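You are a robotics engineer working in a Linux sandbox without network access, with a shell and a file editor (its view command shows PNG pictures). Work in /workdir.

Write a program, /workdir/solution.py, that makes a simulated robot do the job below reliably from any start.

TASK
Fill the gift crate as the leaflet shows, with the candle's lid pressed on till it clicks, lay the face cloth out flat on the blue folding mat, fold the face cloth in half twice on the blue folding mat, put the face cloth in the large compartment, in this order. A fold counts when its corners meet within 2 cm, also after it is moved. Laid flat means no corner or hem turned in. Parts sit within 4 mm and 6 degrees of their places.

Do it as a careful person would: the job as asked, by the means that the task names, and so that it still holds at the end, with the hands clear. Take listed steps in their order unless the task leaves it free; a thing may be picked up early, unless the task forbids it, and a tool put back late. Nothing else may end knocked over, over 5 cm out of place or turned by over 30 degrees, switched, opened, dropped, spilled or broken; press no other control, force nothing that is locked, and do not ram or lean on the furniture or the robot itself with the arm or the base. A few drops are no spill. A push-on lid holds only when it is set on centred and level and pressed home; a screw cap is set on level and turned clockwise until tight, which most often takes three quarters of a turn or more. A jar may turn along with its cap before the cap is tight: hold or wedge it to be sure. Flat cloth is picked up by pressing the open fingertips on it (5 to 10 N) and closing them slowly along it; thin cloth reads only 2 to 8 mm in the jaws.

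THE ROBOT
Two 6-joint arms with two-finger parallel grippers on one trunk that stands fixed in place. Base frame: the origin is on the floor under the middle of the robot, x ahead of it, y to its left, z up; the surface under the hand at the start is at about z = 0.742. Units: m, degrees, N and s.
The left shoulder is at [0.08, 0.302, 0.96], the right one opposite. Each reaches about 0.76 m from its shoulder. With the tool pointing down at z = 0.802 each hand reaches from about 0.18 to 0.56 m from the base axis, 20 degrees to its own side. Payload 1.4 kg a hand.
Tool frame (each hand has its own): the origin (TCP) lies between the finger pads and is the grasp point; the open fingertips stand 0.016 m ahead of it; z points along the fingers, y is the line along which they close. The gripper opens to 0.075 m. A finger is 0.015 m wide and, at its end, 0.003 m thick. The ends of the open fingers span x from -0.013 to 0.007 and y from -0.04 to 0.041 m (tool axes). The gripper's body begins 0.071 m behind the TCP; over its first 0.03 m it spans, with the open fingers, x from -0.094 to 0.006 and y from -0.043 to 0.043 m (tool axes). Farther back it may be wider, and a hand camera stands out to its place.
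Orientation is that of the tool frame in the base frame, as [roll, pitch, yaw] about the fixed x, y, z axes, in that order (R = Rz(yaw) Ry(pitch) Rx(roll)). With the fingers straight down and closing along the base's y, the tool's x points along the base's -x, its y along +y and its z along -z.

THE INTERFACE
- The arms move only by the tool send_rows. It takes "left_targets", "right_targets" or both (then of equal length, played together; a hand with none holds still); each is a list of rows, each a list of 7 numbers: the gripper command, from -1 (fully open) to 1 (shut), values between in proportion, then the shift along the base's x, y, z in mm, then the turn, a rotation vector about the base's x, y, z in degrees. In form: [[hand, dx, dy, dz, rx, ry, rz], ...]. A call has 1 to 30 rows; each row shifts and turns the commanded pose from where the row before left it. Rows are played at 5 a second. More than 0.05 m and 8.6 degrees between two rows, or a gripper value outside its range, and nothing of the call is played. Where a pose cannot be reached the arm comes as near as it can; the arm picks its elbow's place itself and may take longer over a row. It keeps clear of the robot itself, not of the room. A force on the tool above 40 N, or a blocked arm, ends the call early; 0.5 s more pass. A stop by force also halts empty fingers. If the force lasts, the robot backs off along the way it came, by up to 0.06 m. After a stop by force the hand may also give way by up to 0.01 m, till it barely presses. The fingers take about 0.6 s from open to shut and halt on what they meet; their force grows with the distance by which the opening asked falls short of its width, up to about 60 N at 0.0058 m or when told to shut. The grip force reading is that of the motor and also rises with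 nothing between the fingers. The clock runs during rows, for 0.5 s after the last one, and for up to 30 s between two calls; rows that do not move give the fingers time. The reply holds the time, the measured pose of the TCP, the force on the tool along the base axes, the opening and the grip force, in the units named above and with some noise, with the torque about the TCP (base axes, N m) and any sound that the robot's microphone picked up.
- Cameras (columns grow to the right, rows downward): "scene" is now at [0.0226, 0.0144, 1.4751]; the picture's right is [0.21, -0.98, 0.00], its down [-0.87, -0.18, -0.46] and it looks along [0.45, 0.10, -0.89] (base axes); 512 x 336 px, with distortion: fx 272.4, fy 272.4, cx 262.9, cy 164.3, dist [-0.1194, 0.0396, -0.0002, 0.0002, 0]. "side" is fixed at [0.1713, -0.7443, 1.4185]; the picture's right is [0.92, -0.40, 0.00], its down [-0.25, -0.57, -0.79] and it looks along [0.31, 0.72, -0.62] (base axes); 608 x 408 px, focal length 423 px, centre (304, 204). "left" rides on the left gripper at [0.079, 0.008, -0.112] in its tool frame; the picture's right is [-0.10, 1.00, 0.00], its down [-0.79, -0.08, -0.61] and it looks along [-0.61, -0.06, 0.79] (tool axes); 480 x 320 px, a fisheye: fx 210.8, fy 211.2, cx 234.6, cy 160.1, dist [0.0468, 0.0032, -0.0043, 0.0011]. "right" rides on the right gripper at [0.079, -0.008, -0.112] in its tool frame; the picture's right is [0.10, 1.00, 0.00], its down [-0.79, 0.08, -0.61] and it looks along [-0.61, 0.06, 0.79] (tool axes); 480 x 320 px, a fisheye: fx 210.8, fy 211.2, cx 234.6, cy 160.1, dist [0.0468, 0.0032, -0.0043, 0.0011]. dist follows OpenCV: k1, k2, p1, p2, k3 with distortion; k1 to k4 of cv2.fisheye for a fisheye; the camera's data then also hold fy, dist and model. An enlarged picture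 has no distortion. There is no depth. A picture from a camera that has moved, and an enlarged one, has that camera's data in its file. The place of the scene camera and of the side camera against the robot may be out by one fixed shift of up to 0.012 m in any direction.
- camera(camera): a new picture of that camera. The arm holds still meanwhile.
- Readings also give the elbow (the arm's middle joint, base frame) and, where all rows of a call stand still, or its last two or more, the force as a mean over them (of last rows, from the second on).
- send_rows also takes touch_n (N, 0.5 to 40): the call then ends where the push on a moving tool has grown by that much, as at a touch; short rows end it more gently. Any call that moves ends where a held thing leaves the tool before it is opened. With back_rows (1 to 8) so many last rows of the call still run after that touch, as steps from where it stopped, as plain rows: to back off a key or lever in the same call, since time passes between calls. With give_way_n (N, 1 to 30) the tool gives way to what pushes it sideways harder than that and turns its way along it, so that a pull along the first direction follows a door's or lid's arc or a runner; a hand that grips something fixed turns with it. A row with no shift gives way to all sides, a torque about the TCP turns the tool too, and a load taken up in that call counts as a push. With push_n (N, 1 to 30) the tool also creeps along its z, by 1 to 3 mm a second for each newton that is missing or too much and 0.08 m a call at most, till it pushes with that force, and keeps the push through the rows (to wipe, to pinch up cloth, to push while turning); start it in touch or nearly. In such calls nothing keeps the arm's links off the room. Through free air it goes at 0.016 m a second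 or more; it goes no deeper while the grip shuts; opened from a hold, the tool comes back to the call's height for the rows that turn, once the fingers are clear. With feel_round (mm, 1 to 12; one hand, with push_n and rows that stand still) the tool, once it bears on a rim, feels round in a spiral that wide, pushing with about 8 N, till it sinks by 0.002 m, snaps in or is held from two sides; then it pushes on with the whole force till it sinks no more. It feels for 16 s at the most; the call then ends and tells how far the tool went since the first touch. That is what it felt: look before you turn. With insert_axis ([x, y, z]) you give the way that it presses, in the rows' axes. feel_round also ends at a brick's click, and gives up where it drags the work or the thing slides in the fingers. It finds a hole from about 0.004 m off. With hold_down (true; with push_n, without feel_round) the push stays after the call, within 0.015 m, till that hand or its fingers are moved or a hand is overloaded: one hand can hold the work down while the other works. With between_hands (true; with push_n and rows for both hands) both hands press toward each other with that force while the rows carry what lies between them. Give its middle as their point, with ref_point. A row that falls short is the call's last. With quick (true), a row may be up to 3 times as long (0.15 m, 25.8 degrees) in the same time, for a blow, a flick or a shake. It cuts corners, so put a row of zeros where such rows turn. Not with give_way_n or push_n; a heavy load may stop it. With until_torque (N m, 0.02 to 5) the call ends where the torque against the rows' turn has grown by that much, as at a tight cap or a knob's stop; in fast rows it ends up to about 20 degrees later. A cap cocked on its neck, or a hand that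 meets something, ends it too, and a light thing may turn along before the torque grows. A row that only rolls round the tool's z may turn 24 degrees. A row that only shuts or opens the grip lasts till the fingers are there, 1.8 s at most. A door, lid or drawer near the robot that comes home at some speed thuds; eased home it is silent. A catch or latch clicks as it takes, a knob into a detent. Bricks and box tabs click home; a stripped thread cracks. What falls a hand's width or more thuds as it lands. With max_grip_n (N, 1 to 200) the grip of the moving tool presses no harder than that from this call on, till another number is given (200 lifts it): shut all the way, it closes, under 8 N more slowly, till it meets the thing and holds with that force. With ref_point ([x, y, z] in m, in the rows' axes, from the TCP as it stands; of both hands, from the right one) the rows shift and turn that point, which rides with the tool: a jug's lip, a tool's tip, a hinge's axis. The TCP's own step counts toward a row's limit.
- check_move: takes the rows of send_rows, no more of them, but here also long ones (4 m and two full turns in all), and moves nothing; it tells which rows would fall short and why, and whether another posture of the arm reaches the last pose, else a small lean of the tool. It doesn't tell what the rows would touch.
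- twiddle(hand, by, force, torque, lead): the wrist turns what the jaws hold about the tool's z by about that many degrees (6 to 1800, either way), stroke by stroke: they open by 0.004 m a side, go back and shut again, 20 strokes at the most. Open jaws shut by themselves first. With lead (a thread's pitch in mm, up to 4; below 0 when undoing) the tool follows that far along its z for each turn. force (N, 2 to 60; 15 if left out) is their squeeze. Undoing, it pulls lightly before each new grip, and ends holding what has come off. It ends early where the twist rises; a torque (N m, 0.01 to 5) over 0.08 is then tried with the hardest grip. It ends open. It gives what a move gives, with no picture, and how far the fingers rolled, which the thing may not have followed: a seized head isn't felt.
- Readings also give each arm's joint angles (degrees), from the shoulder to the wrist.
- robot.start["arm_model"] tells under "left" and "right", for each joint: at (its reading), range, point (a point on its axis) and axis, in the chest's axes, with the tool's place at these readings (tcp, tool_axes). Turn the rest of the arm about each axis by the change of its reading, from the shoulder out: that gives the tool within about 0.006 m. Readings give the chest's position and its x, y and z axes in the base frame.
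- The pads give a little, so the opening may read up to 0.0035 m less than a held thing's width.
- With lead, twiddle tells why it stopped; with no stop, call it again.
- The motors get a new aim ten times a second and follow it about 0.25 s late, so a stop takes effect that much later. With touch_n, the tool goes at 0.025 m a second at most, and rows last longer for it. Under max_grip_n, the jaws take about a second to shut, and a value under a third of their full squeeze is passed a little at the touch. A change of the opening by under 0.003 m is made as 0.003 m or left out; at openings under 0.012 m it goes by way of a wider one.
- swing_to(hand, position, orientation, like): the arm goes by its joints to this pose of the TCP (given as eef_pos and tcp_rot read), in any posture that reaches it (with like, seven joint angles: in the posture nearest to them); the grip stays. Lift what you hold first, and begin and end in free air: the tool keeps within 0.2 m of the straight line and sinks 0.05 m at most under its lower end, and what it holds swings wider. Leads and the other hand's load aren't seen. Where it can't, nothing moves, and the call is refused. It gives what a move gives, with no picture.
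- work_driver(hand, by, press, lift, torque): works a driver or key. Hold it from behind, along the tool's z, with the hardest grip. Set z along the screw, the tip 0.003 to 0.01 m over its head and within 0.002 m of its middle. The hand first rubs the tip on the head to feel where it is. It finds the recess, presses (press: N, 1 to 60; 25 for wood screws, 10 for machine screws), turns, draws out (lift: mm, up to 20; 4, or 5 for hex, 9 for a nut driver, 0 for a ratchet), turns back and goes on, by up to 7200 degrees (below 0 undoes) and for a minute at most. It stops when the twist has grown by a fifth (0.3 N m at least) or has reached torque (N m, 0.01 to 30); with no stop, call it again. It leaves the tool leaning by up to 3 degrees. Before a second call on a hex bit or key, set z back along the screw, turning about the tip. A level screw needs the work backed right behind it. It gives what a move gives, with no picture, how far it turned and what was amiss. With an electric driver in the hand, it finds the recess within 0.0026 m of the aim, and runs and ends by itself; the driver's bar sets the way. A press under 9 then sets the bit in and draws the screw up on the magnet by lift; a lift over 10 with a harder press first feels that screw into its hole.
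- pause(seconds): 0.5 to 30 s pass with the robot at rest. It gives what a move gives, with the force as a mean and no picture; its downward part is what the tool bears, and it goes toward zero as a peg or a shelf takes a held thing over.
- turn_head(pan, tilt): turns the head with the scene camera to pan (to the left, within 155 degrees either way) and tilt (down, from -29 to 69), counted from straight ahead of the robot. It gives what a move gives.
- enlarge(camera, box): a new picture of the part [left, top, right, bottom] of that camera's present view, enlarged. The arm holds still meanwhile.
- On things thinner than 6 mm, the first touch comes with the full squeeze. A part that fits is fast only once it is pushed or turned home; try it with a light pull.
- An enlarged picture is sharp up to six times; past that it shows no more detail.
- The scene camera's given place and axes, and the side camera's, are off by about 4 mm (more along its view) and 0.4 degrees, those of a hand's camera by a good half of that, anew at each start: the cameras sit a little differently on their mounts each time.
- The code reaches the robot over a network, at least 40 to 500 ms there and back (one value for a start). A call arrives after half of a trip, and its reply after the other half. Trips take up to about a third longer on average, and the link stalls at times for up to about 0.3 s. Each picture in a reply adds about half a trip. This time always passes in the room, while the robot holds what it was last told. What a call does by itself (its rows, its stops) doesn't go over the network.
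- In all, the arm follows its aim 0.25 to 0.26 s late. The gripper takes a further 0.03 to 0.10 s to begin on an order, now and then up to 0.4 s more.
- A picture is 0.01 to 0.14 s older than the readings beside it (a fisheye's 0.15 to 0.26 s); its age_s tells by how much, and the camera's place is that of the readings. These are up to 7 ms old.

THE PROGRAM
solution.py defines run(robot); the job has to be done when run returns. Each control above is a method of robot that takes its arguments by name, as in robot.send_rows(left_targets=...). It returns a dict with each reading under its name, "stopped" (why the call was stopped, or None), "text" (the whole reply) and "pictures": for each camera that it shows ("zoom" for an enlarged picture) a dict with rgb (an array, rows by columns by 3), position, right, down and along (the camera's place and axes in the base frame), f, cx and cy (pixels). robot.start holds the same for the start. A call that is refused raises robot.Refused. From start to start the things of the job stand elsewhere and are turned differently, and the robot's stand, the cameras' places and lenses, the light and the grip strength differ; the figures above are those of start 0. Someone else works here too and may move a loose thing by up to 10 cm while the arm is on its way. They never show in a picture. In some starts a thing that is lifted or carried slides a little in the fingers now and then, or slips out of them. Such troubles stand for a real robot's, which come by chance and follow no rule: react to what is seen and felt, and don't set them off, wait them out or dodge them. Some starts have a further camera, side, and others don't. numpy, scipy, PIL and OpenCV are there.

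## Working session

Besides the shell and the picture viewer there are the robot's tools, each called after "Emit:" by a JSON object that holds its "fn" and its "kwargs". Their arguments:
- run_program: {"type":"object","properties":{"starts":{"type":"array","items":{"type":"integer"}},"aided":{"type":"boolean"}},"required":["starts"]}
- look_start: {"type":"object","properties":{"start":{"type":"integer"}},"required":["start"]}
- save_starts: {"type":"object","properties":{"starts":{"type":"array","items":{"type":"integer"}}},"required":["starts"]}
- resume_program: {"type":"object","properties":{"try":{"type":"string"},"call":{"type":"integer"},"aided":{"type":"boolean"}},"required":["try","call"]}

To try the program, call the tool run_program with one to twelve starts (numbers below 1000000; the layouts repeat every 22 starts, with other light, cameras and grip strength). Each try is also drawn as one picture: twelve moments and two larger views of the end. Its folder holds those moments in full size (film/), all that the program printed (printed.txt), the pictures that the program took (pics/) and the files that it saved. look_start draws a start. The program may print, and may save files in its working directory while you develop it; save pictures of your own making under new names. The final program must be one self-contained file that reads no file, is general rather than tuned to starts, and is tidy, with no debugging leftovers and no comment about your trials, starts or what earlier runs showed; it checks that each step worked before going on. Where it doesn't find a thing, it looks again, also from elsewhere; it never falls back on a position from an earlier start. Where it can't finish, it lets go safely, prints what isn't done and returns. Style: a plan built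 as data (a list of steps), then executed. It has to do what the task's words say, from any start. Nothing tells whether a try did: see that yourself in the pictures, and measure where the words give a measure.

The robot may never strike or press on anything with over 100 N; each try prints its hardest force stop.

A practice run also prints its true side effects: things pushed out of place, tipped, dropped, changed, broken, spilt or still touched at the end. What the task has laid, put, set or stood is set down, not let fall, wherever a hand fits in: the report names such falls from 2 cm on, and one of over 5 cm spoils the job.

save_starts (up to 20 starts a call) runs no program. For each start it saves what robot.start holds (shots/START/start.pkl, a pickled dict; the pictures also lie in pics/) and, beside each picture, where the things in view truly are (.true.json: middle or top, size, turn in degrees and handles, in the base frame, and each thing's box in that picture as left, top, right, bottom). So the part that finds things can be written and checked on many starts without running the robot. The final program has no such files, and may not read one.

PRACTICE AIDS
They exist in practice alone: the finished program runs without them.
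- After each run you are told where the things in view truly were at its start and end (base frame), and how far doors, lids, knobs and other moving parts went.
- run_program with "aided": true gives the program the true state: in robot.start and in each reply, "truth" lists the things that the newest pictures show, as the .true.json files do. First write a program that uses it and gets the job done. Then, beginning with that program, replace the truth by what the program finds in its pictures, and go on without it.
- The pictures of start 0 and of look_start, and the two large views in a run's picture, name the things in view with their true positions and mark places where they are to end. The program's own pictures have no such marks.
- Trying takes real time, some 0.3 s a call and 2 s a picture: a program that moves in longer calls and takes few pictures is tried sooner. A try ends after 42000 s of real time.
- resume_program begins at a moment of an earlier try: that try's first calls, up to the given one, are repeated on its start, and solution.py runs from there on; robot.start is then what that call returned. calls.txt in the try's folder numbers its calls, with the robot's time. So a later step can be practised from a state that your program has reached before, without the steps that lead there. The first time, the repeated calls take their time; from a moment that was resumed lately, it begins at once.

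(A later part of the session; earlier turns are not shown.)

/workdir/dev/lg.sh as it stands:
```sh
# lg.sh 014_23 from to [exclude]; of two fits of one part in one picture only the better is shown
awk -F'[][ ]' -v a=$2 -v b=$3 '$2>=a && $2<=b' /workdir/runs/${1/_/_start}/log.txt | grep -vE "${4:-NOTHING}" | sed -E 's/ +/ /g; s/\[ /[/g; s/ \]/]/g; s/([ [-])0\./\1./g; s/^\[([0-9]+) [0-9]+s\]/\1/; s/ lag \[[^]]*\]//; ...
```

```bash
cd /workdir; cat src/e_plan.py src/f_bench.py
```

```text
# ---------------------------------------------------------------- planning

TIP = np.array([0.003, 0.0, 0.0145])

# sections of a finger in the tool's axes, in millimetres: z, front x, back x, thickness
FINGER = ((14.5, 6, -3, 2.5), (9, 7, -8.5, 4), (4, 7, -13, 5), (-3, 7, -20, 6), (-11, 7, -27, 8),
          (-20, 9, -36, 11), (-30, 11, -46, 17), (-40, 14, -60, 24), (-55, 18, -88, 31))


def hand_balls(hand):
    """Balls that cover the shut hand: their centres, their radii, and how they move as the jaws open."""
    balls = [(x, side * thick / 2, z, thick / 2, side / 2) for z, front, back, thick in FINGER
             for x in np.linspace(back + thick / 2.5, front - thick / 2.5, 5) for side in (-1, 1)]
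    balls += [(-44 + 40 * np.cos(angle), 38 * np.sin(angle), -81, 10, 0) for angle in np.arange(14) * np.pi / 7]
    balls += [(-44, 0, z, 34, 0) for z in (-105, -145, -185)] + [(x, 0, -126, 9, 0) for x in (10, 35, 60)]
    balls += [(84, y - 8 * SIDE[hand], -124, 15, 0) for y in (-7, 7)]
    balls = np.array(balls, float)
    centres = balls[:, :3] / 1000
    return centres, balls[:, 3] / 1000 + 0.025 * np.maximum(norm(centres) - 0.03, 0), balls[:, 4:] * EY


HAND_BALLS = {hand: hand_balls(hand) for hand in HANDS}


def gaps_to(things, points, radii):
    """How far each ball is from the nearest of the things, up to 0.03."""
    radii = np.broadcast_to(radii, points.shape[:-1])
    gaps = np.full(radii.shape, 0.03)
    for thing in things:
        near = (np.abs(thing.pose.local(points) - thing.middle) - thing.half).max(-1) < radii + 0.03
        gaps[near] = np.minimum(gaps[near], thing.distance(points[near]) - radii[near])
    return gaps


def hand_clearance(hand, poses, widths, things):
    """For each tool pose, the least gap of the fingers to the things, and of the rest of the hand also to the table."""
    centres, radii, opens = HAND_BALLS[hand]
    points = poses(centres + np.reshape(widths, (-1, 1, 1)) * opens)
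    gaps, ends = gaps_to(things, points, radii), centres[:, 2] > -0.025
    return gaps[:, ends].min(1), np.minimum(gaps, points[..., 2] - radii - MAT_Z)[:, ~ends].min(1)


def awkwardness(arm, poses, widths, things, rise):
    """A cost for each tool pose: infinite where the arm can't hold it and rise from it, or the hand has no room."""
    margin = np.minimum(arm.margin(poses), arm.margin(poses.raised(rise)))
    costs, fine = np.full(len(margin), np.inf), margin > 0.3
    if fine.any():
        poses = poses[fine]
        fingers, body = hand_clearance(arm.hand, poses, np.broadcast_to(widths, fine.shape)[fine], things)
        twist = np.abs(arm.chain.inverse(poses)[0] - arm.chain.limits.mean(1))[:, 4:].sum(1)
        costs[fine] = np.where((fingers > -0.001) & (body > -0.002), 0, np.inf) + 0.25 * twist ** 2 + (
            3 * np.exp(-margin[fine] / 4) + 4 * np.exp(-fingers / 0.002) + 6 * np.exp(-body / 0.006))
    return costs


def fingertips_at(point, heading, tilt, roll=0.0):
    """The tool's pose with the fingertips at the point, set forward so that the pads bear right above it."""
    axes = attitude(heading, tilt, roll)
    return Pose(point + 0.00019 * (tilt - 21) * direction(heading) - axes @ TIP, axes)


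@dataclass
class Hold:
    """The tool's pose and tilt in a part's frame, the width between the jaws, and how much wider they may open."""
    tool: Pose
    tilt: float
    width: float
    spare: float
    cost: float


def hold_at(point, heading, tilt, width, spare, cost):
    """A hold from lengths in millimetres."""
    return Hold(fingertips_at(np.array(point) / 1000, heading, tilt), tilt, width / 1000, spare / 1000,
                cost + ((tilt - 15) / 40) ** 2)


# where round parts may be taken: height of the fingertips, width there, and a cost for a poor grip
GRIPS = {"shower gel": ((70.5, 18.6, 0.6), (46, 28, 0), (36, 28, 0.3)),
         "lotion": ((70.5, 18.6, 0.6), (46, 28, 0), (36, 28, 0.3)),
         "lip balm": ((58, 18, 0.6), (50, 18, 0), (36, 18, 0.3)),
         "bath salts": ((53, 34, 0.8), (47, 34, 0), (34, 34, 0.3)),
         "candle": ((38, 35.2, 3), (28, 38, 0.6), (24, 38, 0)),
         "lid": ((6.5, 39.2, 1.5), (4, 39.2, 0))}

# where shut fingertips take hold of a part to slide it over the table, how far it may be slid, and how far they bear down
HOOKS = {"crate": ([(-0.106, 0, 0.030)], 0.040, 0.0),
         "insert": ([(x / 1000, 0, 0.020) for x, radius in HOLES.values() if radius > 12], 0.12, 0.0),
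         "lid": ([(0, 0, 0.013)], 0.09, 0.012)}


def holds_of(part):
    """The ways to hold the part, and the turns that leave it looking the same."""
    tilts = range(-10, 71, 5)
    if part.round:
        tilts = range(-60, 91, 10) if part.pose.lean > 45 else tilts
        holds = [hold_at((0, 0, z), 0, tilt, width, 16, cost) for z, width, cost in GRIPS[part.name] for tilt in tilts]
        return holds, range(0, 360, 10)
    if part.name == "divider":
        return [hold_at((x, 0, 34), 0, tilt, 6, 22, ((x + 35) / 15) ** 2)
                for x in range(-50, 41, 15) for tilt in range(-40, 51, 10)], (0, 180)
    webs = ((-56.4, 12, 1.5), (-8, 32, 0), (46.4, 11, 1))
    return ([hold_at((x, 0, 16), heading, tilt, width, 14, cost)
             for x, width, cost in webs for heading in (-90, 90) for tilt in range(0, 46, 5)]
            + [hold_at((x, 0, 12), heading, tilt, 52, 18, (x / 70) ** 2)
               for x in range(-75, 76, 25) for heading in (0, 180) for tilt in range(0, 56, 5)]), (0,)


@dataclass
class Carry:
    """One carry of a part: the arm, its hold, the tool's pose in the part's frame, and where the part goes."""
    arm: Arm
    hold: Hold
    grip: Pose
    place: Pose
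    final: bool


class Planner:
    """Rates the ways to take and place one part among the other things."""

    def __init__(self, part, arms, things):
        self.part, self.arms, self.things = part, arms, things
        self.holds, turns = holds_of(part)
        self.grips = (stack([level((0, 0, 0), turn) for turn in turns] * len(self.holds))
                      @ stack([hold.tool for hold in self.holds for _ in turns]))
        self.tilts = np.array([hold.tilt for hold in self.holds])
        self.widths, self.spares, self.costs = np.repeat(
            [(hold.width, hold.spare, hold.cost / 2) for hold in self.holds], len(turns), 0).T

    def rate(self, hand, pose, entries=None):
        """For each hold, the least cost and the grip that has it, with the part at the pose.

        A pose in a seat comes with the two poses from which the part enters it, with one or the other end first.
        """
        arm, tools = self.arms[hand], pose @ self.grips
        if entries is None:
            costs = self.costs + awkwardness(arm, tools, self.widths + self.spares, self.things, 0.02)
        else:
            entering = entries[np.int_(self.grips.R[:, 0, 0] <= 0)] @ self.grips
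            costs = (self.costs + awkwardness(arm, tools, self.widths + 0.004, self.things, 0)
                     + awkwardness(arm, entering, self.widths, self.things, 0.012))
        costs[np.abs(tools.R[:, 2, 1]) > 0.12] = np.inf
        costs = costs.reshape(len(self.holds), -1)
        return costs.min(1), self.grips[np.arange(len(costs)) * costs.shape[1] + costs.argmin(1)]

    def cost_to_take(self, pose):
        return min(self.rate(hand, pose)[0].min() for hand in HANDS)

    def carry(self, goal, entries, tilts, stages):
        """The first carry on the cheapest way to the goal, or None.

        The part may be retaken at the stages; its last hold should be tilted within the given span.
        """
        poses = [self.part.pose] + stages
        rated = [{hand: self.rate(hand, pose) for hand in HANDS} for pose in poses]
        seat = self.rate("right", goal, entries)
        seat[0][:] += 2 * np.abs(self.tilts - np.clip(self.tilts, *tilts))
        best = [(np.inf, None)] * len(poses)
        for i in list(range(len(poses))) * 2 + [0]:
            ends = [(hand, poses[j], rated[j][hand], best[j][0] + 2)
                    for j in range(1, len(poses)) for hand in HANDS if j != i]
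            for hand, pose, (costs, grips), onward in [("right", goal, seat, 0.0)] + ends:
                totals = rated[i][hand][0] + costs + onward
                k = totals.argmin()
                if totals[k] < best[i][0]:
                    grip = rated[i][hand][1][k]
                    place = pose @ grips[k] @ grip.inv()
                    best[i] = totals[k], Carry(self.arms[hand], self.holds[k], grip, place, pose is goal)
        return best[0][1]


def trail(part, hook, shift):
    """The poses that the part slides through when its hook is drawn by the shift."""
    pose, inertia = part.pose, (part.half[0] ** 2 + part.half[1] ** 2) / 4
    for _ in range(12):
        lever = at_height(pose(hook) - pose.p, 0)
        turn = np.cross(lever, shift / 12) / (inertia + lever @ lever)
        pose = Pose(pose.p + shift / 12 + lever - rotation(turn) @ lever, rotation(turn) @ pose.R)
        yield pose


def plan_slide(part, arms, things, cost_at):
    """The arm, first tool pose and shift that slide the part to where cost_at is low; None if nothing is gained."""
    hooks, farthest, _ = HOOKS.get(part.name, ([], 0, 0))
    arm = min(arms.values(), key=lambda arm: norm(part.pose.p - arm.chain.base))
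    room = min(0.006, gaps_to(things, part.pose(part.hull), 0).min())
    best, least = None, cost_at(part.pose) - 3
    for hook in hooks if least > 2 else []:
        out = bearing(part.pose(hook) - arm.chain.base)
        tools = stack([fingertips_at(part.pose(hook), out, tilt, roll)
                       for tilt in range(0, 66, 5) for roll in range(-90, 91, 45)])
        first = awkwardness(arm, tools, 0, things, 0.03)
        for way in map(direction, out + np.arange(90, 271, 22.5) if first.min() < np.inf else []):
            for step, pose in enumerate(trail(part, hook, farthest * way), 1):
                if gaps_to(things, pose(part.hull), 0).min() < room:
                    break
                if step % 3 == 0:
                    shift = way * farthest * step / 12
                    costs = first + sum(awkwardness(arm, tools.shifted(shift * s), 0, things, 0) for s in (0.5, 1))
                    total = costs.min() / 6 + step / 12 + cost_at(pose)
                    if total < least:
                        best, least = (arm, tools[costs.argmin()], shift, pose), total
    return best


@dataclass
class Station:
    """A point of a stroke with cloth.

    It gives the place of the fingertips (the lower one's height), the bearing from the inner to the outer finger,
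    how far the tips lean that way, by how many degrees these two may give, and the width of the jaws.
    """
    point: np.ndarray
    facing: float
    lean: float = 0.0
    give: tuple = (30, 30)
    width: float = 0.004


def plan_stroke(arm, stations, things):
    """The cost and the tool's poses of the way that keeps closest to the stations; the cost is infinite if there is none."""
    def turns(axis, angles):
        return np.array([about(axis, angle) for angle in angles])

    def follow(heading):
        total, poses, before = 0.0, [], None
        for station in stations:
            spans = [np.linspace(-give, give, 7 if give else 1) for give in station.give] + [np.arange(-20, 60, 7.5)]
            axes = (turns(UP, station.facing + spans[0])[:, None, None] @ turns(-EY, station.lean + spans[1])[:, None]
                    @ np.array([attitude(heading, tilt) for tilt in spans[2]])).reshape(-1, 3, 3)
            choices = np.stack(np.meshgrid(*spans, indexing="ij"), -1).reshape(-1, 3)
            tools = Pose(station.point - axes @ TIP + np.abs(axes[:, 2, 1:2]) * station.width / 2 * UP, axes)
            costs = awkwardness(arm, tools, station.width, things, -0.006) + norm((choices - (0, 0, 20)) / (25, 25, 35)) ** 2
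            costs += 0 if before is None else norm((choices - before) / 25) ** 2
            best = costs.argmin()
            total, before = total + costs[best], choices[best]
            poses.append(tools[best])
            if total == np.inf:
                break
        return total / len(stations), poses

    return min(map(follow, (-90, 90)), key=lambda way: way[0])


def plan_way(arm, target, things):
    """Tool poses, a row apart, of the lowest way to the target that keeps the hand and its load clear."""
    def between(a, b, stride):
        q_a, q_b = arm.joints_for(a)[0], arm.joints_for(b)[0]
        middle = arm.pose_at((q_a + q_b) / 2)
        length = max(max(norm(end.p - middle.p), end.angle_to(middle) / 175) for end in (a, b))
        return [arm.pose_at(q) for q in np.linspace(q_a, q_b, int(2 * length / stride + 1.95))]

    start, width = arm.aim, max(arm.opening, 0.06 * (arm.load is None))
    for lift in np.arange(0, 0.2, 0.015):
        a, b = (end.at_height(max(end.p[2], min(start.p[2], target.p[2]) + lift)) for end in (start, target))
        poses = stack(between(a, b, 0.015))
        gap = np.min(hand_clearance(arm.hand, poses, width, things))
        if arm.load:
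            points = poses(arm.held(arm.load.hull))
            gap = min(gap, gaps_to(things, points, 0.004).min(), points[..., 2].min() - MAT_Z)
        if gap > 0.014 and poses.p[:, 2].min() > MAT_Z + 0.025:
            break
    return [pose for ends in ((start, a), (a, b), (b, target)) for pose in between(*ends, 0.04)[1:]]


# ---------------------------------------------------------------- the workplace

PARKED = {hand: Pose((0.26, 0.50 * SIDE[hand], 0.95), attitude(0, 10)) for hand in HANDS}
HEAD_TILT = 54
SURE, LIKELY = 0.68, 0.5

# hand poses for calibration: offset from the mat's middle (y toward the hand's side), inward heading, tilt
CALIBRATION = (((-0.02, 0.16, 0.14), 40, 10), ((0.06, 0.16, 0.12), 0, 25), ((0.11, 0.16, 0.12), 35, 35),
               ((0.0, 0.15, 0.12), 95, 15), ((-0.07, 0.15, 0.12), 40, 25))


class Bench:
    """Knows what stands where on the table, and takes the hands about among it."""

    def __init__(self, robot):
        self.rig = Rig(robot)
        self.arms = self.rig.arms
        self.parts = make_parts()
        self.fixtures = {"trunk": Part("trunk", "", [box((0, 160), 420, (700, 970))], pose=Pose()),
                         "holder": Part("holder", "", [box(45, 25, (0, 17))]),
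                         "leaflet": Part("leaflet", "white", [box(3, 210, (0, 300))]),
                         "heap": Part("heap", "cloth", [cylinder(90, (0, 35)), cylinder(60, (0, 55))])}
        self.mat = None

    def things(self, *but):
        return [thing for thing in (*self.parts.values(), *self.fixtures.values())
                if thing.pose is not None and thing not in but]

    def find_mat(self):
        """Finds the mat and fixes the head camera's seat by its grid. Returns points of bare table."""
        rig = self.rig
        rig.move(PARKED)
        table = CHART[100:350:10, 80:620:10].reshape(-1, 3) + TABLE_Z * UP
        for pan in (0, 15, -15):
            whole = rig.turn_head(pan, HEAD_TILT)
            rig.balance("scene", whole, table)
            rough = rough_mat(whole)
            if rough is None:
                continue
            view = rig.look("scene", rough([(x, y, 0) for x in (-0.18, 0.18) for y in (-0.19, 0.19)]))
            camera = locate_camera(view, rough, 0.015, 1.5)
            if camera is not None:
                seen = view.reported @ camera.inv() @ rough
                self.mat = level(view.on_plane(view.project(seen.p), MAT_Z), seen.yaw)
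                rig.head_seat = view.reported.inv() @ self.mat @ rough.inv() @ camera
                self.note_fixtures(rig.place_camera("scene", whole))
                return table[whole.lookup(shrink(whole.mask("table"), 5), whole.project(table))]
        raise Failed("the folding mat is not to be seen")

    def note_fixtures(self, view):
        foot = leaflet_foot(view, self.mat)
        self.fixtures["leaflet"].pose = foot and foot @ Pose(R=about(EY, 15))
        cloth = CHART[largest_blob(shrink(chart_of(view, view.mask("cloth"), TABLE_Z + 0.02), 5))]
        self.fixtures["heap"].pose = level(at_height(cloth.mean(0), TABLE_Z)) if len(cloth) else None

    def calibrate(self):
        """Ties the head camera and both arms to the mat's grid."""
        table = self.find_mat()
        for index, (offset, heading, tilt) in enumerate(CALIBRATION * 2):
            poses = {}
            for hand, arm in self.arms.items():
                pose = Pose(self.mat(np.multiply(offset, (1, SIDE[hand], 1 + index // 5 * 0.3))),
                            attitude(-heading * SIDE[hand], tilt))
                nearer = stack([pose.shifted(-0.01 * step * EX) for step in range(20)])
                poses[hand] = nearer[np.argmax(arm.margin(nearer) > 5)]
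            self.rig.move(poses, ease=4)
            for hand, arm in self.arms.items():
                view = self.rig.look(hand)
                if index == 0:
                    self.rig.balance(hand, view, table)
                camera = locate_camera(view, self.mat)
                if camera is not None:
                    arm.learn(camera)
            if index >= 4 and all(len(arm.sightings) >= 4 for arm in self.arms.values()):
                return
        raise Failed("the hand cameras can't make out the mat's grid")

    def travel(self, targets, widths=None, ease=0):
        """Takes the hands over everything to their targets; a hand with no target is parked."""
        paths = {}
        for hand, arm in self.arms.items():
            target = targets.get(hand, PARKED[hand])
            if hand in targets or norm(target.p - arm.aim.p) > 0.01:
                paths[hand] = plan_way(arm, target, self.things(arm.load))
        stopped = paths and self.rig.move(paths, ease=ease, widths=widths)
        if stopped:
            raise Failed(f"a hand was stopped on its way: {stopped}")

    def hover(self, arm, pose, width=None):
        """Takes the hand to the pose and lets it come to rest there."""
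        self.travel({arm.hand: pose}, {arm.hand: arm.width if width is None else width}, ease=4)
        self.rig.come_to_rest(arm)

    def settle(self, part, pose):
        """Notes the part's pose; what is seated in it goes along."""
        for other in self.parts.values():
            if other.seated_in is part:
                self.settle(other, pose @ part.pose.inv() @ other.pose)
        part.pose = pose

    def confirm(self, part, *poses, leeway=None):
        """Whether a close look from the head shows the part near one of the poses; if so, notes where it is."""
        view = self.rig.look("scene", poses[0](part.hull), 0.035)
        leeway = doubt(5, 1, 0, 0 if part.round and poses[0].lean < 45 else 4) if leeway is None else leeway
        sighting = best_of(track(view, part, pose, leeway, self.things()) for pose in poses)
        if sighting.quality > LIKELY:
            self.settle(part, sighting.pose)
        return sighting.quality > LIKELY

    def tiles(self):
        return [self.rig.look("scene", self.mat([(0.12, y + 0.2, 0), (0.12, y - 0.2, 0), (0.36, y, 0.03), (-0.15, y, 0)]))
                for y in (0.38, 0, -0.38)]

    def outlooks(self):
        """Sets of pictures of the table: from the head, from the head turned to each side, and from the hands."""
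        self.travel({})
        yield self.tiles()
        for hand, side in SIDE.items():
            self.travel({hand: Pose((0.36, 0.05 * side, 0.95), attitude(0, 20))})
            self.rig.turn_head(35 * side, HEAD_TILT)
            views = [self.rig.look("scene", (x, 0.58 * side, TABLE_Z), 0.16) for x in (0.35, 0.65)]
            self.rig.turn_head(0, HEAD_TILT)
            yield views
        for heading in (-25, 25):
            self.travel({hand: Pose((0.5, 0.3 * side, 0.93), attitude(heading * side, 10)) for hand, side in SIDE.items()})
            views = [self.rig.look(hand) for hand in HANDS]
            self.travel({})
            yield views

    def find(self, part):
        """Looks for the part where it was, then all over the table, standing or fallen."""
        self.travel({})
        if part.pose is not None and self.confirm(part, part.pose):
            return
        for views in self.outlooks():
            for fallen in (False, True):
                sightings = [spot(view, part, self.things(), fallen) for view in views]
                for sighting in sorted(filter(None, sightings), key=lambda sighting: -sighting.quality):
                    if sighting.quality > LIKELY and self.confirm(part, sighting.pose):
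                        return
        raise Failed(f"the {part.name} is not to be seen")

    def survey(self):
        """Brings the poses of the crate and the loose parts up to date, as far as they show from the head."""
        self.travel({})
        views = self.tiles()
        for part in self.parts.values():
            if part.seated_in:
                continue
            best = best_of(spot(view, part, self.things()) for view in views)
            if best and best.quality > SURE:
                self.settle(part, best.pose)
            elif part.pose is None:
                self.find(part)
            if part.name == "divider":
                self.fixtures["holder"].pose = part.pose.at_height(TABLE_Z)
```

```bash
cd /workdir; for s in 23 25 30; do echo "=== $s"; bash dev/lg.sh 016_$s 20 400 'spot|travel|CHECK' ; done
```

```text
=== 23
25 CLOTH look [[-52, 429, 6], [-144, 387, 1], [-142, 231, 1], [7, 399, 3]] top 57 open .33
25 quad [[-103, 478], [-141, 232], [-42, 258], [7, 400]] area .32 corners [(7, 400, .0), (-99, 481, 3.3), (-158, 342, 2.2), (-141,
25 PERFORM l .8 [-28, 388] -2/-5/9 > [103, 122, 7] 20/0/32 | r .9 [-123, 264] -88/-5/17 > [103, -122, 10] -9/14/17
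27 shift [0, 3]
28 shift [1, 5]
31 pinched l o 5.3 F [3 -1 4] tip [-17, 391, -1] | r o 3.4 F [-3 -5 6] tip [-122, 266, 7]
33 CLOTH pinched [[-53, 430, 4], [-144, 387, 1], [-137, 253, 1], [-14, 402, 5]] top 57 open .31
35 carried l o 5.3 F [-6 1 3] tip [104, 118, 9] | r o 3.4 F [-4  1] tip [102, -118, 13]
37 CLOTH carried [[-138, 153, 3], [-147, -123, 4], [108, -134, 13], [100, 131, 7]] top 28 open .94
38 grip {'left': (0.0253, .025, .0), 'right': (0.0234, .0234, .0)}
39 ironed l o 25.2 F [-2 1 -] tip [148, 130, 11] | r o 23.4 F [-6 -2 -] tip [147, -129, 14]
41 CLOTH ironed [[-99, 166, 3], [-118, -111, 4], [154, -133, 4], [152, 140, 21]] top 30 open .99
45 CLOTH look [[-99, 166, 3], [-118, -111, 4], [154, -133, 5], [175, 142, 1]] top 8 open 1.0
45 quad [[-97, 165], [-116, -111], [156, -133], [173, 141]] area .97 corners [(174, 140, .5), (-97, 165, .0), (-116, -111, .1), (1
45 PERFORM l 3.5 [143, 119] 36/-5/47 > [106, 118, 7] 45/0/32 | r 3.4 [131, -105] -46/-5/32 > [106, -118, 7] -44/0/25
48 shift [0, 0]
49 shift [-1, 0]
54 pinched l o 6.1 F [6 -2 2] tip [162, 117, 4] | r o 5.0 F [6  3] tip [143, -107, 4]
56 CLOTH pinched [[-80, 167, 3], [-100, -109, 4], [145, -107, 2], [166, 121, 1]] top 16 open .97
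58 carried l o 3.9 F [-4 2 3] tip [103, 114, 9] | r o 5.0 F [-4  1] tip [104, -114, 10]
60 CLOTH carried [[-148, 144, 3], [-144, -134, 4], [105, -113, 6], [101, 120, 2]] top 22 open .96
61 grip {'left': (0.0239, .0238, .0), 'right': (0.025, .0249, .1)}
62 ironed l o 23.8 F [-2  1] tip [142, 143, 9] | r o 24.9 F [-4 -1 ] tip [143, -143, 11]
64 CLOTH ironed [[-146, 145, 3], [-145, -132, 4], [132, -136, 3], [132, 141, 4]] top 6 open 1.0
68 CLOTH look [[-146, 145, 3], [-145, -132, 4], [131, -136, 3], [132, 141, 5]] top 7 open 1.0
68 quad [[-144, 144], [-143, -131], [132, -135], [133, 140]] area .98 corners [(134, 140, .0), (-144, 144, .0), (-143, -131, .2), 
68 PERFORM l .9 [103, 119] 18/-5/47 > [-113, 123, 19] -10/45/25 | r 3.9 [105, -109] -38/-5/25 > [-115, -106, 19] 24/45/2
70 shift [0, 0]
71 shift [-2, 0]
73 pinched l o 3.7 F [5 - 1] tip [113, 116, 4] | r o 5.4 F [6 -1 3] tip [114, -114, 4]
75 CLOTH pinched [[-133, 137, 3], [-125, -139, 4], [120, -112, 3], [111, 129, 7]] top 17 open .97
76 ! send_rows stopped in row 5 (right hand): the held thing left the tool; the commanded pose is now the measured one []
76 PRINT face cloth: stopped in row 5 (right hand): the held thing left the tool; the commanded pose is now the measured one
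78 carried l o 3.4 F [  2] tip [-116, 125, 19] | r o .0 F [ - 2] tip [-120, -108, 18]
80 CLOTH carried [[-192, 125, 1], [-96, -135, 4], [85, 22, 3], [-117, 137, 25]] top 33 open .66
81 grip {'left': (0.0234, .0236, .0), 'right': (0.02, .0199, .0)}
82 ironed l o 23.6 F [1 - -2] tip [-153, 127, 25] | r o 19.9 F [-1 1 -2] tip [-145, -127, 23]
84 CLOTH ironed [[-193, 125, 1], [-96, -135, 4], [85, 22, 3], [-143, 146, 20]] top 34 open .66
90 CLOTH look [[-193, 125, 1], [-96, -135, 4], [85, 22, 3], [-143, 146, 20]] top 34 open .66
90 quad [[-192, 124], [-96, -133], [69, -67], [-39, 176]] area .64 corners [(83, 21, .1), (-39, 176, .0), (-192, 124, .1), (-95, -
90 PERFORM r .5 [-47, -83] -70/-10/17 > [-126, 111, 27] -71/45/25
92 shift [-1, 1]
97 pinched r o 3.2 F [- - 2] tip [-42, -91, 4]
98 CLOTH pinched [[-192, 106, 1], [-71, -136, 19], [87, 23, 3], [-146, 134, 19]] top 35 open .61
99 PRINT the jaws did not get hold of the face cloth
103 CLOTH look [[-192, 106, 1], [-88, -145, 4], [87, 23, 3], [-146, 134, 19]] top 34 open .64
103 quad [[-192, 107], [-90, -141], [64, -67], [-44, 168]] area .61 corners [(83, 22, .1), (-45, 168, .1), (-193, 106, .0), (-88, 
103 PERFORM r .4 [-52, -81] -67/-10/17 > [-127, 97, 27] -67/45/17
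105 shift [0, 0]
108 pinched r o 5.0 F [2 -1 ] tip [-48, -89, 5]
109 CLOTH pinched [[-192, 106, 1], [-73, -135, 3], [87, 23, 3], [-146, 134, 19]] top 35 open .62
110 carried r o 4.6 F [-2 -5 2] tip [-128, 97, 29]
111 CLOTH carried [[-192, 108, 1], [-150, 62, 53], [60, 64, 3], [-148, 133, 16]] top 55 open .35
112 grip {'right': (0.0246, .0248, .1)}
113 ironed r o 24.8 F [3 5 -1] tip [-144, 137, 28]
114 CLOTH ironed [[-192, 108, 1], [-180, 103, 11], [63, 68, 3], [-149, 134, 13]] top 53 open .36
118 CLOTH look [[-192, 108, 1], [-180, 103, 11], [63, 68, 3], [-149, 134, 13]] top 53 open .36
118 quad [[-193, 108], [-142, -20], [50, 44], [59, 70]] area .34 corners [(59, 69, .8), (-43, 169, .0), (-193, 108, .0), (-141, -2
118 PERFORM r .1 [-58, 49] -71/-16/17 > [-33, -330, 15] -89/-10/17
120 shift [-5, 4]
123 pinched r o 6.1 F [-2 -4 3] tip [-54, 39, 11]
124 CLOTH pinched [[-188, 97, 1], [-169, 91, 15], [75, 67, 3], [-143, 126, 16]] top 50 open .34
125 PRINT the jaws did not get hold of the face cloth
129 CLOTH look [[-192, 99, 1], [-175, 94, 11], [76, 85, 3], [-149, 132, 15]] top 47 open .37
129 quad [[-192, 99], [-119, -20], [61, 64], [70, 87]] area .35 corners [(-49, 179, .2), (-192, 99, .0), (-119, -21, .0), (71, 85,
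129 PERFORM r .1 [-47, 62] -64/-16/17 > [-33, -330, 15] -89/-10/17
131 shift [0, 7]
136 pinched r o 9.7 F [ -3 12] tip [-39, 54, 10]
137 CLOTH pinched [[-186, 94, 1], [-165, 87, 17], [77, 78, 3], [-143, 126, 16]] top 46 open .34
138 PRINT the jaws did not get hold of the face cloth
140 QUIT
140 END wall 1176 cpu 13
=== 25
25 CLOTH look [[-75, 312, 1], [-147, 247, 1], [-122, 99, 3], [-2, 294, 3]] top 58 open .33
25 quad [[-137, 349], [-122, 101], [-28, 147], [-2, 294]] area .32 corners [(-2, 294, .0), (-115, 353, 3.4), (-150, 199, 3.4), (-1
25 PERFORM l .3 [-99, 132] -135/-5/17 > [-122, -7, 7] -105/0/10
27 shift [2, -5]
28 ! send_rows stopped in row 7 (left hand): the force on the tool passed its limit at 40 N (the readings are from after the stop)
28 PRINT a hand was stopped on its way to the face cloth
33 CLOTH look [[-75, 312, 1], [-147, 247, 1], [-122, 99, 3], [-2, 294, 3]] top 58 open .33
33 quad [[-138, 349], [-121, 101], [-30, 145], [-2, 294]] area .32 corners [(-2, 294, .0), (-150, 199, 3.3), (-121, 101, .1), (-25
33 PERFORM l .3 [-99, 131] -133/-5/17 > [-122, -6, 7] -105/0/10
35 shift [2, -5]
40 pinched l o 2.7 F [-6 -1 26] tip [-105, 120, 3]
41 CLOTH pinched [[-75, 312, 1], [-147, 247, 1], [-101, 116, 11], [-2, 294, 3]] top 57 open .32
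42 carried l o 2.7 F [-1 2 2] tip [-122, -4, 10]
43 CLOTH carried [[-80, 285, 8], [-151, 234, 1], [-115, -2, 16], [20, 202, 3]] top 56 open .46
44 grip {'left': (0.0227, .0227, .0)}
45 ironed l o 22.7 F [-1 2 1] tip [-121, -48, 10]
46 CLOTH ironed [[-80, 285, 7], [-151, 234, 1], [-129, -18, 6], [20, 202, 3]] top 54 open .49
50 CLOTH look [[-80, 285, 7], [-151, 234, 1], [-129, -18, 6], [20, 202, 3]] top 54 open .49
50 quad [[-119, 314], [-129, -16], [-115, -10], [20, 204]] area .47 corners [(20, 203, .0), (-118, 315, 2.0), (-127, -17, .4)]
50 PERFORM l .8 [-18, 197] -1/-5/2 > [104, 119, 10] 25/14/17 | r .7 [-128, 21] -71/-5/9 > [104, -119, 7] -24/0/25
52 shift [-1, 1]
53 shift [0, 1]
56 pinched l o 3.9 F [3 - 4] tip [-8, 197, 1] | r o 2.7 F [- -5 7] tip [-126, 13, 5]
58 CLOTH pinched [[-79, 284, 6], [-151, 234, 1], [-123, 9, 23], [-4, 203, -1]] top 54 open .47
60 carried l o 3.9 F [-4 - 1] tip [102, 116, 11] | r o 2.6 F [-4 -2 ] tip [106, -119, 9]
62 CLOTH carried [[-146, 140, 3], [-141, -136, 4], [104, -124, 28], [105, 122, 5]] top 28 open .99
63 grip {'left': (0.0239, .0239, .2), 'right': (0.0226, .0226, .1)}
64 ironed l o 23.9 F [-4 1 ] tip [144, 138, 11] | r o 22.6 F [- 1 2] tip [144, -137, 11]
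66 CLOTH ironed [[-134, 111, 3], [-107, -162, 4], [146, -139, 29], [143, 126, 5]] top 29 open 1.0
70 CLOTH look [[-134, 111, 3], [-107, -162, 4], [166, -145, 7], [143, 126, 6]] top 7 open 1.0
70 quad [[-131, 111], [-105, -161], [169, -143], [145, 126]] area .97 corners [(145, 126, .0), (-132, 110, .1), (-105, -161, .0), 
70 PERFORM l .8 [116, 103] 17/-5/32 > [-99, 92, 14] -5/14/10 | r 5.3 [142, -118] -48/-5/32 > [-82, -132, 14] 40/14/2
72 shift [-1, 0]
74 shift [2, 2]
76 pinched l o 6.0 F [5 2 5] tip [126, 102, 4] | r o 2.5 F [5 1 2] tip [157, -116, 5]
78 CLOTH pinched [[-120, 110, 3], [-94, -163, 4], [154, -123, 19], [126, 115, 8]] top 19 open .97
79 carried l o 5.6 F [1 -2 1] tip [-101, 91, 15] | r o 2.4 F [1 - 2] tip [-84, -131, 13]
81 CLOTH carried [[-120, 109, 3], [-90, -163, 4], [-88, -133, 28], [-101, 102, 21]] top 33 open .47
82 grip {'left': (0.0256, .0256, .0), 'right': (0.0224, .0224, .1)}
83 ironed l o 25.6 F [2 - -1] tip [-145, 98, 16] | r o 22.4 F [-1 -3 2] tip [-109, -165, 10]
85 CLOTH ironed [[-121, 106, 3], [-90, -168, 3], [-105, -165, 4], [-133, 106, 14]] top 18 open .52
89 CLOTH look [[-121, 106, 3], [-90, -167, 3], [-106, -165, 7], [-131, 106, 18]] top 19 open .52
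89 quad [[-126, 110], [-103, -164], [41, -154], [11, 125]] area .51 corners [(11, 125, .1), (-126, 110, .0), (-103, -164, .1), (41
89 PERFORM l NO@0
89 PRINT there is no way to take the face cloth as it lies
91 CLOTH look [[-121, 106, 3], [-90, -167, 3], [-106, -165, 7], [-131, 106, 18]] top 19 open .52
91 quad [[-127, 109], [-105, -164], [39, -153], [9, 124]] area .50 corners [(9, 124, .1), (-128, 108, .0), (-105, -164, .1), (39, 
91 PERFORM l NO@0
91 PRINT there is no way to take the face cloth as it lies
93 CLOTH look [[-121, 106, 3], [-90, -167, 3], [-106, -165, 7], [-131, 106, 18]] top 19 open .52
93 quad [[-128, 108], [-105, -164], [38, -154], [9, 124]] area .50 corners [(9, 124, .1), (-128, 108, .0), (-105, -164, .1), (39, 
93 PERFORM r NO@0
93 PRINT there is no way to take the face cloth as it lies
95 CLOTH look [[-121, 106, 3], [-90, -167, 3], [-106, -165, 7], [-131, 106, 18]] top 19 open .52
95 quad [[-128, 108], [-105, -164], [39, -154], [9, 124]] area .50 corners [(9, 124, .1), (-128, 108, .0), (-105, -164, .1), (39, 
95 PERFORM r NO@0
95 PRINT there is no way to take the face cloth as it lies
95 QUIT
95 END wall 672 cpu 14
=== 30
25 CLOTH look [[-77, 354, 3], [-150, 286, 1], [-103, 139, 3], [-4, 345, 2]] top 56 open .34
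25 quad [[-136, 387], [-102, 141], [-14, 188], [-4, 345]] area .33 corners [(-4, 345, .0), (-149, 239, 2.4), (-102, 141, .1), (-11
25 PERFORM l .9 [-36, 326] 16/-5/17 > [103, 122, 10] 20/14/17 | r .8 [-93, 177] -70/-5/32 > [103, -122, 7] -19/0/25
27 shift [-2, 3]
28 shift [3, 2]
33 pinched l o 3.5 F [4 1 5] tip [-26, 330, 2] | r o 3.5 F [-2 -6 2] tip [-86, 178, 8]
35 CLOTH pinched [[-79, 357, 3], [-150, 286, 1], [-99, 168, 6], [-15, 339, -1]] top 56 open .32
37 carried l o 3.5 F [-3  -] tip [104, 116, 11] | r o 3.5 F [-4 - 1] tip [104, -117, 12]
39 CLOTH carried [[-145, 142, 3], [-140, -131, 4], [100, -131, 16], [112, 124, 3]] top 19 open .96
40 grip {'left': (0.0235, .0238, .0), 'right': (0.0235, .0234, .0)}
41 ironed l o 23.8 F [-4 1 1] tip [150, 130, 11] | r o 23.4 F [-3 -1 1] tip [144, -129, 13]
43 CLOTH ironed [[-134, 129, 3], [-115, -144, 4], [149, -141, 13], [143, 138, 3]] top 18 open 1.0
47 CLOTH look [[-133, 126, 3], [-111, -147, 4], [160, -139, 5], [144, 136, 8]] top 9 open 1.0
47 quad [[-131, 125], [-110, -146], [163, -138], [146, 136]] area .97 corners [(146, 136, .1), (-131, 125, .0), (-110, -146, .4), 
47 PERFORM l 1.0 [118, 111] 37/-5/17 > [-100, 103, 17] -11/29/10 | r NO@0
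47 PRINT there is no way to take the face cloth as it lies
49 CLOTH look [[-133, 126, 3], [-111, -147, 4], [160, -139, 5], [144, 136, 8]] top 9 open 1.0
49 quad [[-132, 124], [-111, -145], [161, -138], [145, 135]] area .96 corners [(145, 135, .1), (-131, 125, .0), (-111, -145, .4), 
49 PERFORM l 1.1 [116, 110] 34/-5/17 > [-101, 102, 17] -21/29/10 | r NO@0
49 PRINT there is no way to take the face cloth as it lies
51 CLOTH look [[-133, 126, 3], [-111, -147, 4], [160, -139, 5], [144, 136, 8]] top 9 open 1.0
51 quad [[-131, 125], [-110, -146], [161, -138], [145, 135]] area .96 corners [(145, 135, .1), (-131, 125, .0), (-110, -146, .3), 
51 PERFORM l .7 [15, -110] -96/-10/25 > [-1, 97, 27] -97/45/25
53 shift [0, -4]
57 pinched l o 3.1 F [2 -4 1] tip [17, -125, 8]
58 CLOTH pinched [[-133, 123, 3], [-99, -153, 4], [153, -141, 4], [143, 136, 8]] top 15 open .96
59 PRINT the jaws did not get hold of the face cloth
63 CLOTH look [[-133, 123, 3], [-105, -152, 4], [155, -141, 5], [143, 136, 8]] top 13 open .98
63 quad [[-133, 121], [-105, -150], [153, -139], [142, 135]] area .94 corners [(142, 134, .1), (-133, 121, .0), (-105, -150, .3), 
63 PERFORM l .5 [10, -101] -96/-10/25 > [-3, 93, 27] -96/45/25
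65 shift [1, -3]
69 pinched l o 2.7 F [2 -4 2] tip [15, -118, 10]
70 CLOTH pinched [[-133, 122, 3], [-95, -153, 4], [155, -141, 5], [143, 136, 8]] top 17 open .96
71 PRINT the jaws did not get hold of the face cloth
75 CLOTH look [[-134, 122, 3], [-100, -153, 4], [155, -141, 5], [143, 136, 8]] top 14 open .98
75 quad [[-134, 120], [-101, -151], [153, -139], [142, 135]] area .93 corners [(142, 134, .1), (-134, 120, .0), (-101, -151, .2), 
75 PERFORM r .7 [20, -97] -77/-16/-5 > [-34, -330, 15] -89/-10/10
77 shift [2, -1]
79 pinched r o 3.1 F [-4 -1 2] tip [23, -115, 6]
80 CLOTH pinched [[-134, 122, 3], [-97, -154, 4], [155, -141, 5], [143, 136, 8]] top 16 open .96
81 PRINT the jaws did not get hold of the face cloth
81 QUIT
81 END wall 560 cpu 11
```

```bash
cd /workdir; for s in 31 57; do echo "=== $s"; bash dev/lg.sh 016_$s 20 400 'spot|travel|CHECK|grip \{|CLOTH pinched' ; done; grep -E "quad" runs/016_start27/log.txt | head -5 | cut -c1-250
```

```text
=== 31
25 CLOTH look [[-66, 329, 6], [-148, 271, 1], [-121, 117, 3], [1, 309, 3]] top 57 open .34
25 quad [[-125, 363], [-120, 119], [-24, 155], [2, 310]] area .33 corners [(2, 310, .0), (-155, 225, 3.1), (-119, 119, .1), (-23, 
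25 PERFORM l .6 [-29, 288] 30/-5/25 > [104, 119, 7] 25/0/17 | r .5 [-103, 153] -95/-5/17 > [104, -119, 7] -24/0/25
27 shift [-2, 4]
28 shift [0, 1]
31 pinched l o .0 F [4 1 1] tip [-22, 295, 2] | r o 3.6 F [-3 -6 4] tip [-103, 151, 6]
34 PRINT the jaws did not get hold of the face cloth
38 CLOTH look [[-68, 330, 4], [-148, 271, 1], [-118, 126, 4], [27, 314, 3]] top 56 open .38
38 quad [[-129, 366], [-116, 128], [-19, 155], [27, 315]] area .37 corners [(27, 314, .1), (-155, 225, 2.5), (-116, 128, .1), (-17
38 PERFORM l .7 [-8, 300] 13/-5/25 > [104, 119, 7] 25/0/17 | r .6 [-99, 162] -97/-5/17 > [104, -119, 7] -24/0/25
40 shift [-1, 4]
41 shift [3, 2]
44 pinched l o 6.1 F [3 1 7] tip [4, 305, 0] | r o 3.6 F [-2 -4 4] tip [-95, 161, 6]
48 carried l o 4.0 F [-5  1] tip [104, 115, 7] | r o 3.2 F [-5 -1 ] tip [103, -117, 10]
50 CLOTH carried [[-145, 143, 3], [-141, -131, 4], [97, -128, 11], [100, 121, 9]] top 23 open .95
52 ironed l o 23.8 F [3 -2 2] tip [139, 136, 7] | r o 23.4 F [4 2 -1] tip [140, -138, 9]
54 CLOTH ironed [[-108, 165, 3], [-121, -112, 4], [151, -126, 3], [145, 142, 13]] top 24 open 1.0
58 CLOTH look [[-107, 167, 3], [-121, -110, 4], [151, -125, 3], [166, 146, 3]] top 8 open 1.0
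58 quad [[-105, 167], [-118, -110], [152, -124], [167, 145]] area .97 corners [(167, 145, 1.2), (-105, 167, .1), (-119, -109, .1),
58 PERFORM l 1.7 [140, 120] 38/-5/32 > [-82, 138, 19] -38/45/2 | r .9 [129, -96] -56/-5/25 > [-92, -84, 19] 32/45/10
59 ! send_rows stopped in row 22 (right hand): the force on the tool passed its limit at 40 N (the readings are from after the sto
59 PRINT a hand was stopped on its way: stopped in row 22 (right hand): the force on the tool passed its limit at 40 N (the readin
60 ! send_rows stopped in row 3 (right hand): the force on the tool passed its limit at 40 N (the readings are from after the stop
63 ! send_rows stopped in row 5 (right hand): the force on the tool passed its limit at 40 N (the readings are from after the stop
63 Traceback (most recent call last):
63 END wall 424 cpu 11
=== 57
25 CLOTH look [[-23, 314, 5], [-103, 254, 1], [-78, 101, 3], [47, 291, 5]] top 57 open .34
25 quad [[-84, 343], [-76, 103], [24, 136], [48, 292]] area .33 corners [(49, 291, .0), (-85, 341, 3.5), (-109, 205, 1.4), (-76, 1
25 PERFORM l 1.0 [18, 269] 36/-5/17 > [106, 118, 7] 45/0/47 | r .7 [-56, 135] -107/-5/17 > [106, -118, 10] -34/14/25
27 shift [11, 0]
28 shift [0, 1]
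32 pinched l o 6.7 F [1 4 27] tip [59, 268, 16] | r o 2.7 F [-4 -4 5] tip [-55, 130, 0]
36 carried l o 6.7 F [-5 1 2] tip [107, 115, 4] | r o 2.6 F [-5 - 1] tip [103, -114, 6]
38 CLOTH carried [[-143, 141, 3], [-140, -132, 4], [98, -119, 15], [104, 119, 14]] top 21 open .97
40 ironed l o 26.7 F [-5 2 2] tip [143, 137, 10] | r o 22.6 F [-4 - 1] tip [141, -145, 6]
42 CLOTH ironed [[-112, 164, 3], [-121, -112, 4], [153, -122, 9], [150, 143, 21]] top 21 open 1.0
46 CLOTH look [[-113, 164, 3], [-121, -111, 4], [154, -122, 9], [160, 150, 9]] top 9 open 1.0
46 quad [[-110, 163], [-119, -110], [160, -122], [165, 149]] area .98 corners [(165, 149, .0), (-110, 163, .0), (-119, -110, .1), 
46 PERFORM l NO@0 | r NO@0
46 PRINT there is no way to take the face cloth as it lies
48 CLOTH look [[-113, 164, 3], [-121, -111, 4], [154, -122, 9], [160, 150, 9]] top 9 open 1.0
48 quad [[-111, 163], [-119, -110], [159, -121], [163, 149]] area .98 corners [(163, 149, .0), (-111, 162, .0), (-119, -110, .2), 
48 PERFORM l NO@0 | r NO@0
48 PRINT there is no way to take the face cloth as it lies
50 CLOTH look [[-113, 164, 3], [-121, -111, 4], [154, -122, 9], [160, 150, 9]] top 9 open 1.0
50 quad [[-112, 163], [-120, -110], [159, -121], [163, 149]] area .98 corners [(163, 149, .0), (-112, 163, .0), (-120, -110, .1), 
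50 PERFORM r 1.1 [12, -80] -91/-9/17 > [14, 116, 27] -72/45/47
52 shift [0, 0]
55 pinched r o 3.9 F [-4 -1 3] tip [10, -90, -1]
57 PRINT the jaws did not get hold of the face cloth
61 CLOTH look [[-112, 163, 3], [-116, -114, 4], [144, -124, 9], [159, 149, 9]] top 9 open .98
61 quad [[-113, 161], [-117, -111], [145, -122], [159, 148]] area .94 corners [(159, 148, .1), (-113, 161, .1), (-117, -111, .3), 
61 PERFORM r 1.1 [7, -69] -91/-9/17 > [12, 115, 27] -72/45/47
63 shift [0, 0]
67 pinched r o 7.2 F [-4 -3 3] tip [8, -80, -2]
69 carried r o 3.9 F [3 5 -3] tip [10, 115, 20]
70 CLOTH carried [[-112, 163, 3], [-17, 14, 25], [37, 20, 23], [159, 149, 9]] top 48 open .52
72 ironed r o 23.8 F [-3 -5 ] tip [14, 159, 22]
73 CLOTH ironed [[-112, 163, 3], [-16, 14, 24], [37, 22, 22], [159, 149, 9]] top 40 open .52
77 CLOTH look [[-112, 163, 3], [-16, 14, 24], [37, 22, 22], [159, 149, 9]] top 40 open .52
77 quad [[-113, 161], [-117, 22], [162, 17], [159, 148]] area .49 corners [(159, 148, .0), (-113, 161, .0), (-117, 22, 1.5), (162,
77 PERFORM r .2 [23, 57] -90/-16/25 > [-33, -330, 15] -89/-10/25
79 shift [0, 2]
81 pinched r o 3.5 F [-4 -2 3] tip [26, 44, 8]
83 PRINT the jaws did not get hold of the face cloth
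87 CLOTH look [[-114, 161, 3], [-11, 19, 23], [40, 29, 23], [160, 149, 9]] top 39 open .51
87 quad [[-115, 159], [-111, 17], [159, 16], [159, 149]] area .48 corners [(160, 148, .0), (-115, 159, .0), (-111, 17, 1.9), (159,
87 PERFORM r .2 [24, 64] -89/-16/24 > [-33, -330, 15] -89/-10/25
89 shift [-4, 2]
91 pinched r o 4.1 F [-4 -3 2] tip [21, 49, 7]
93 PRINT the jaws did not get hold of the face cloth
93 QUIT
93 END wall 669 cpu 7
[29 27s]   quad [[-153, 373], [-157, 148], [-62, 172], [-20, 326]] area 0.31 corners [(-20, 326, 0.0), (-115, 381, 2.8), (-153, 373, 2.7), (-180, 250, 1.7), (-157, 148, 0.1), (-58, 179, 3.5)]
[51 68s]   quad [[-126, 150], [-127, -124], [146, -126], [153, 143]] area 0.98 corners [(153, 143, 0.0), (-126, 150, 0.0), (-127, -124, 0.2), (146, -126, 1.7)]
[70 99s]   quad [[-145, 133], [-138, -143], [133, -140], [134, 127]] area 0.97 corners [(134, 127, 0.1), (-145, 133, 0.0), (-138, -143, 0.0), (133, -140, 1.7)]
[90 131s]   quad [[-139, 142], [-136, -133], [137, -134], [140, 138]] area 0.98 corners [(140, 138, 0.1), (-139, 143, 0.1), (-136, -133, 0.0), (137, -134, 0.9)]
[109 161s]   quad [[-138, 146], [-130, -132], [8, -132], [-2, 149]] area 0.49 corners [(-2, 149, 0.0), (-138, 146, 0.0), (-130, -132, 0.0), (8, -132, 0.1)]
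```

```bash
cd /workdir; cd dev; python show.py 4 0.6 016_31:49,50,53,54 016_23:59,60,63,64
```

```text
8
```

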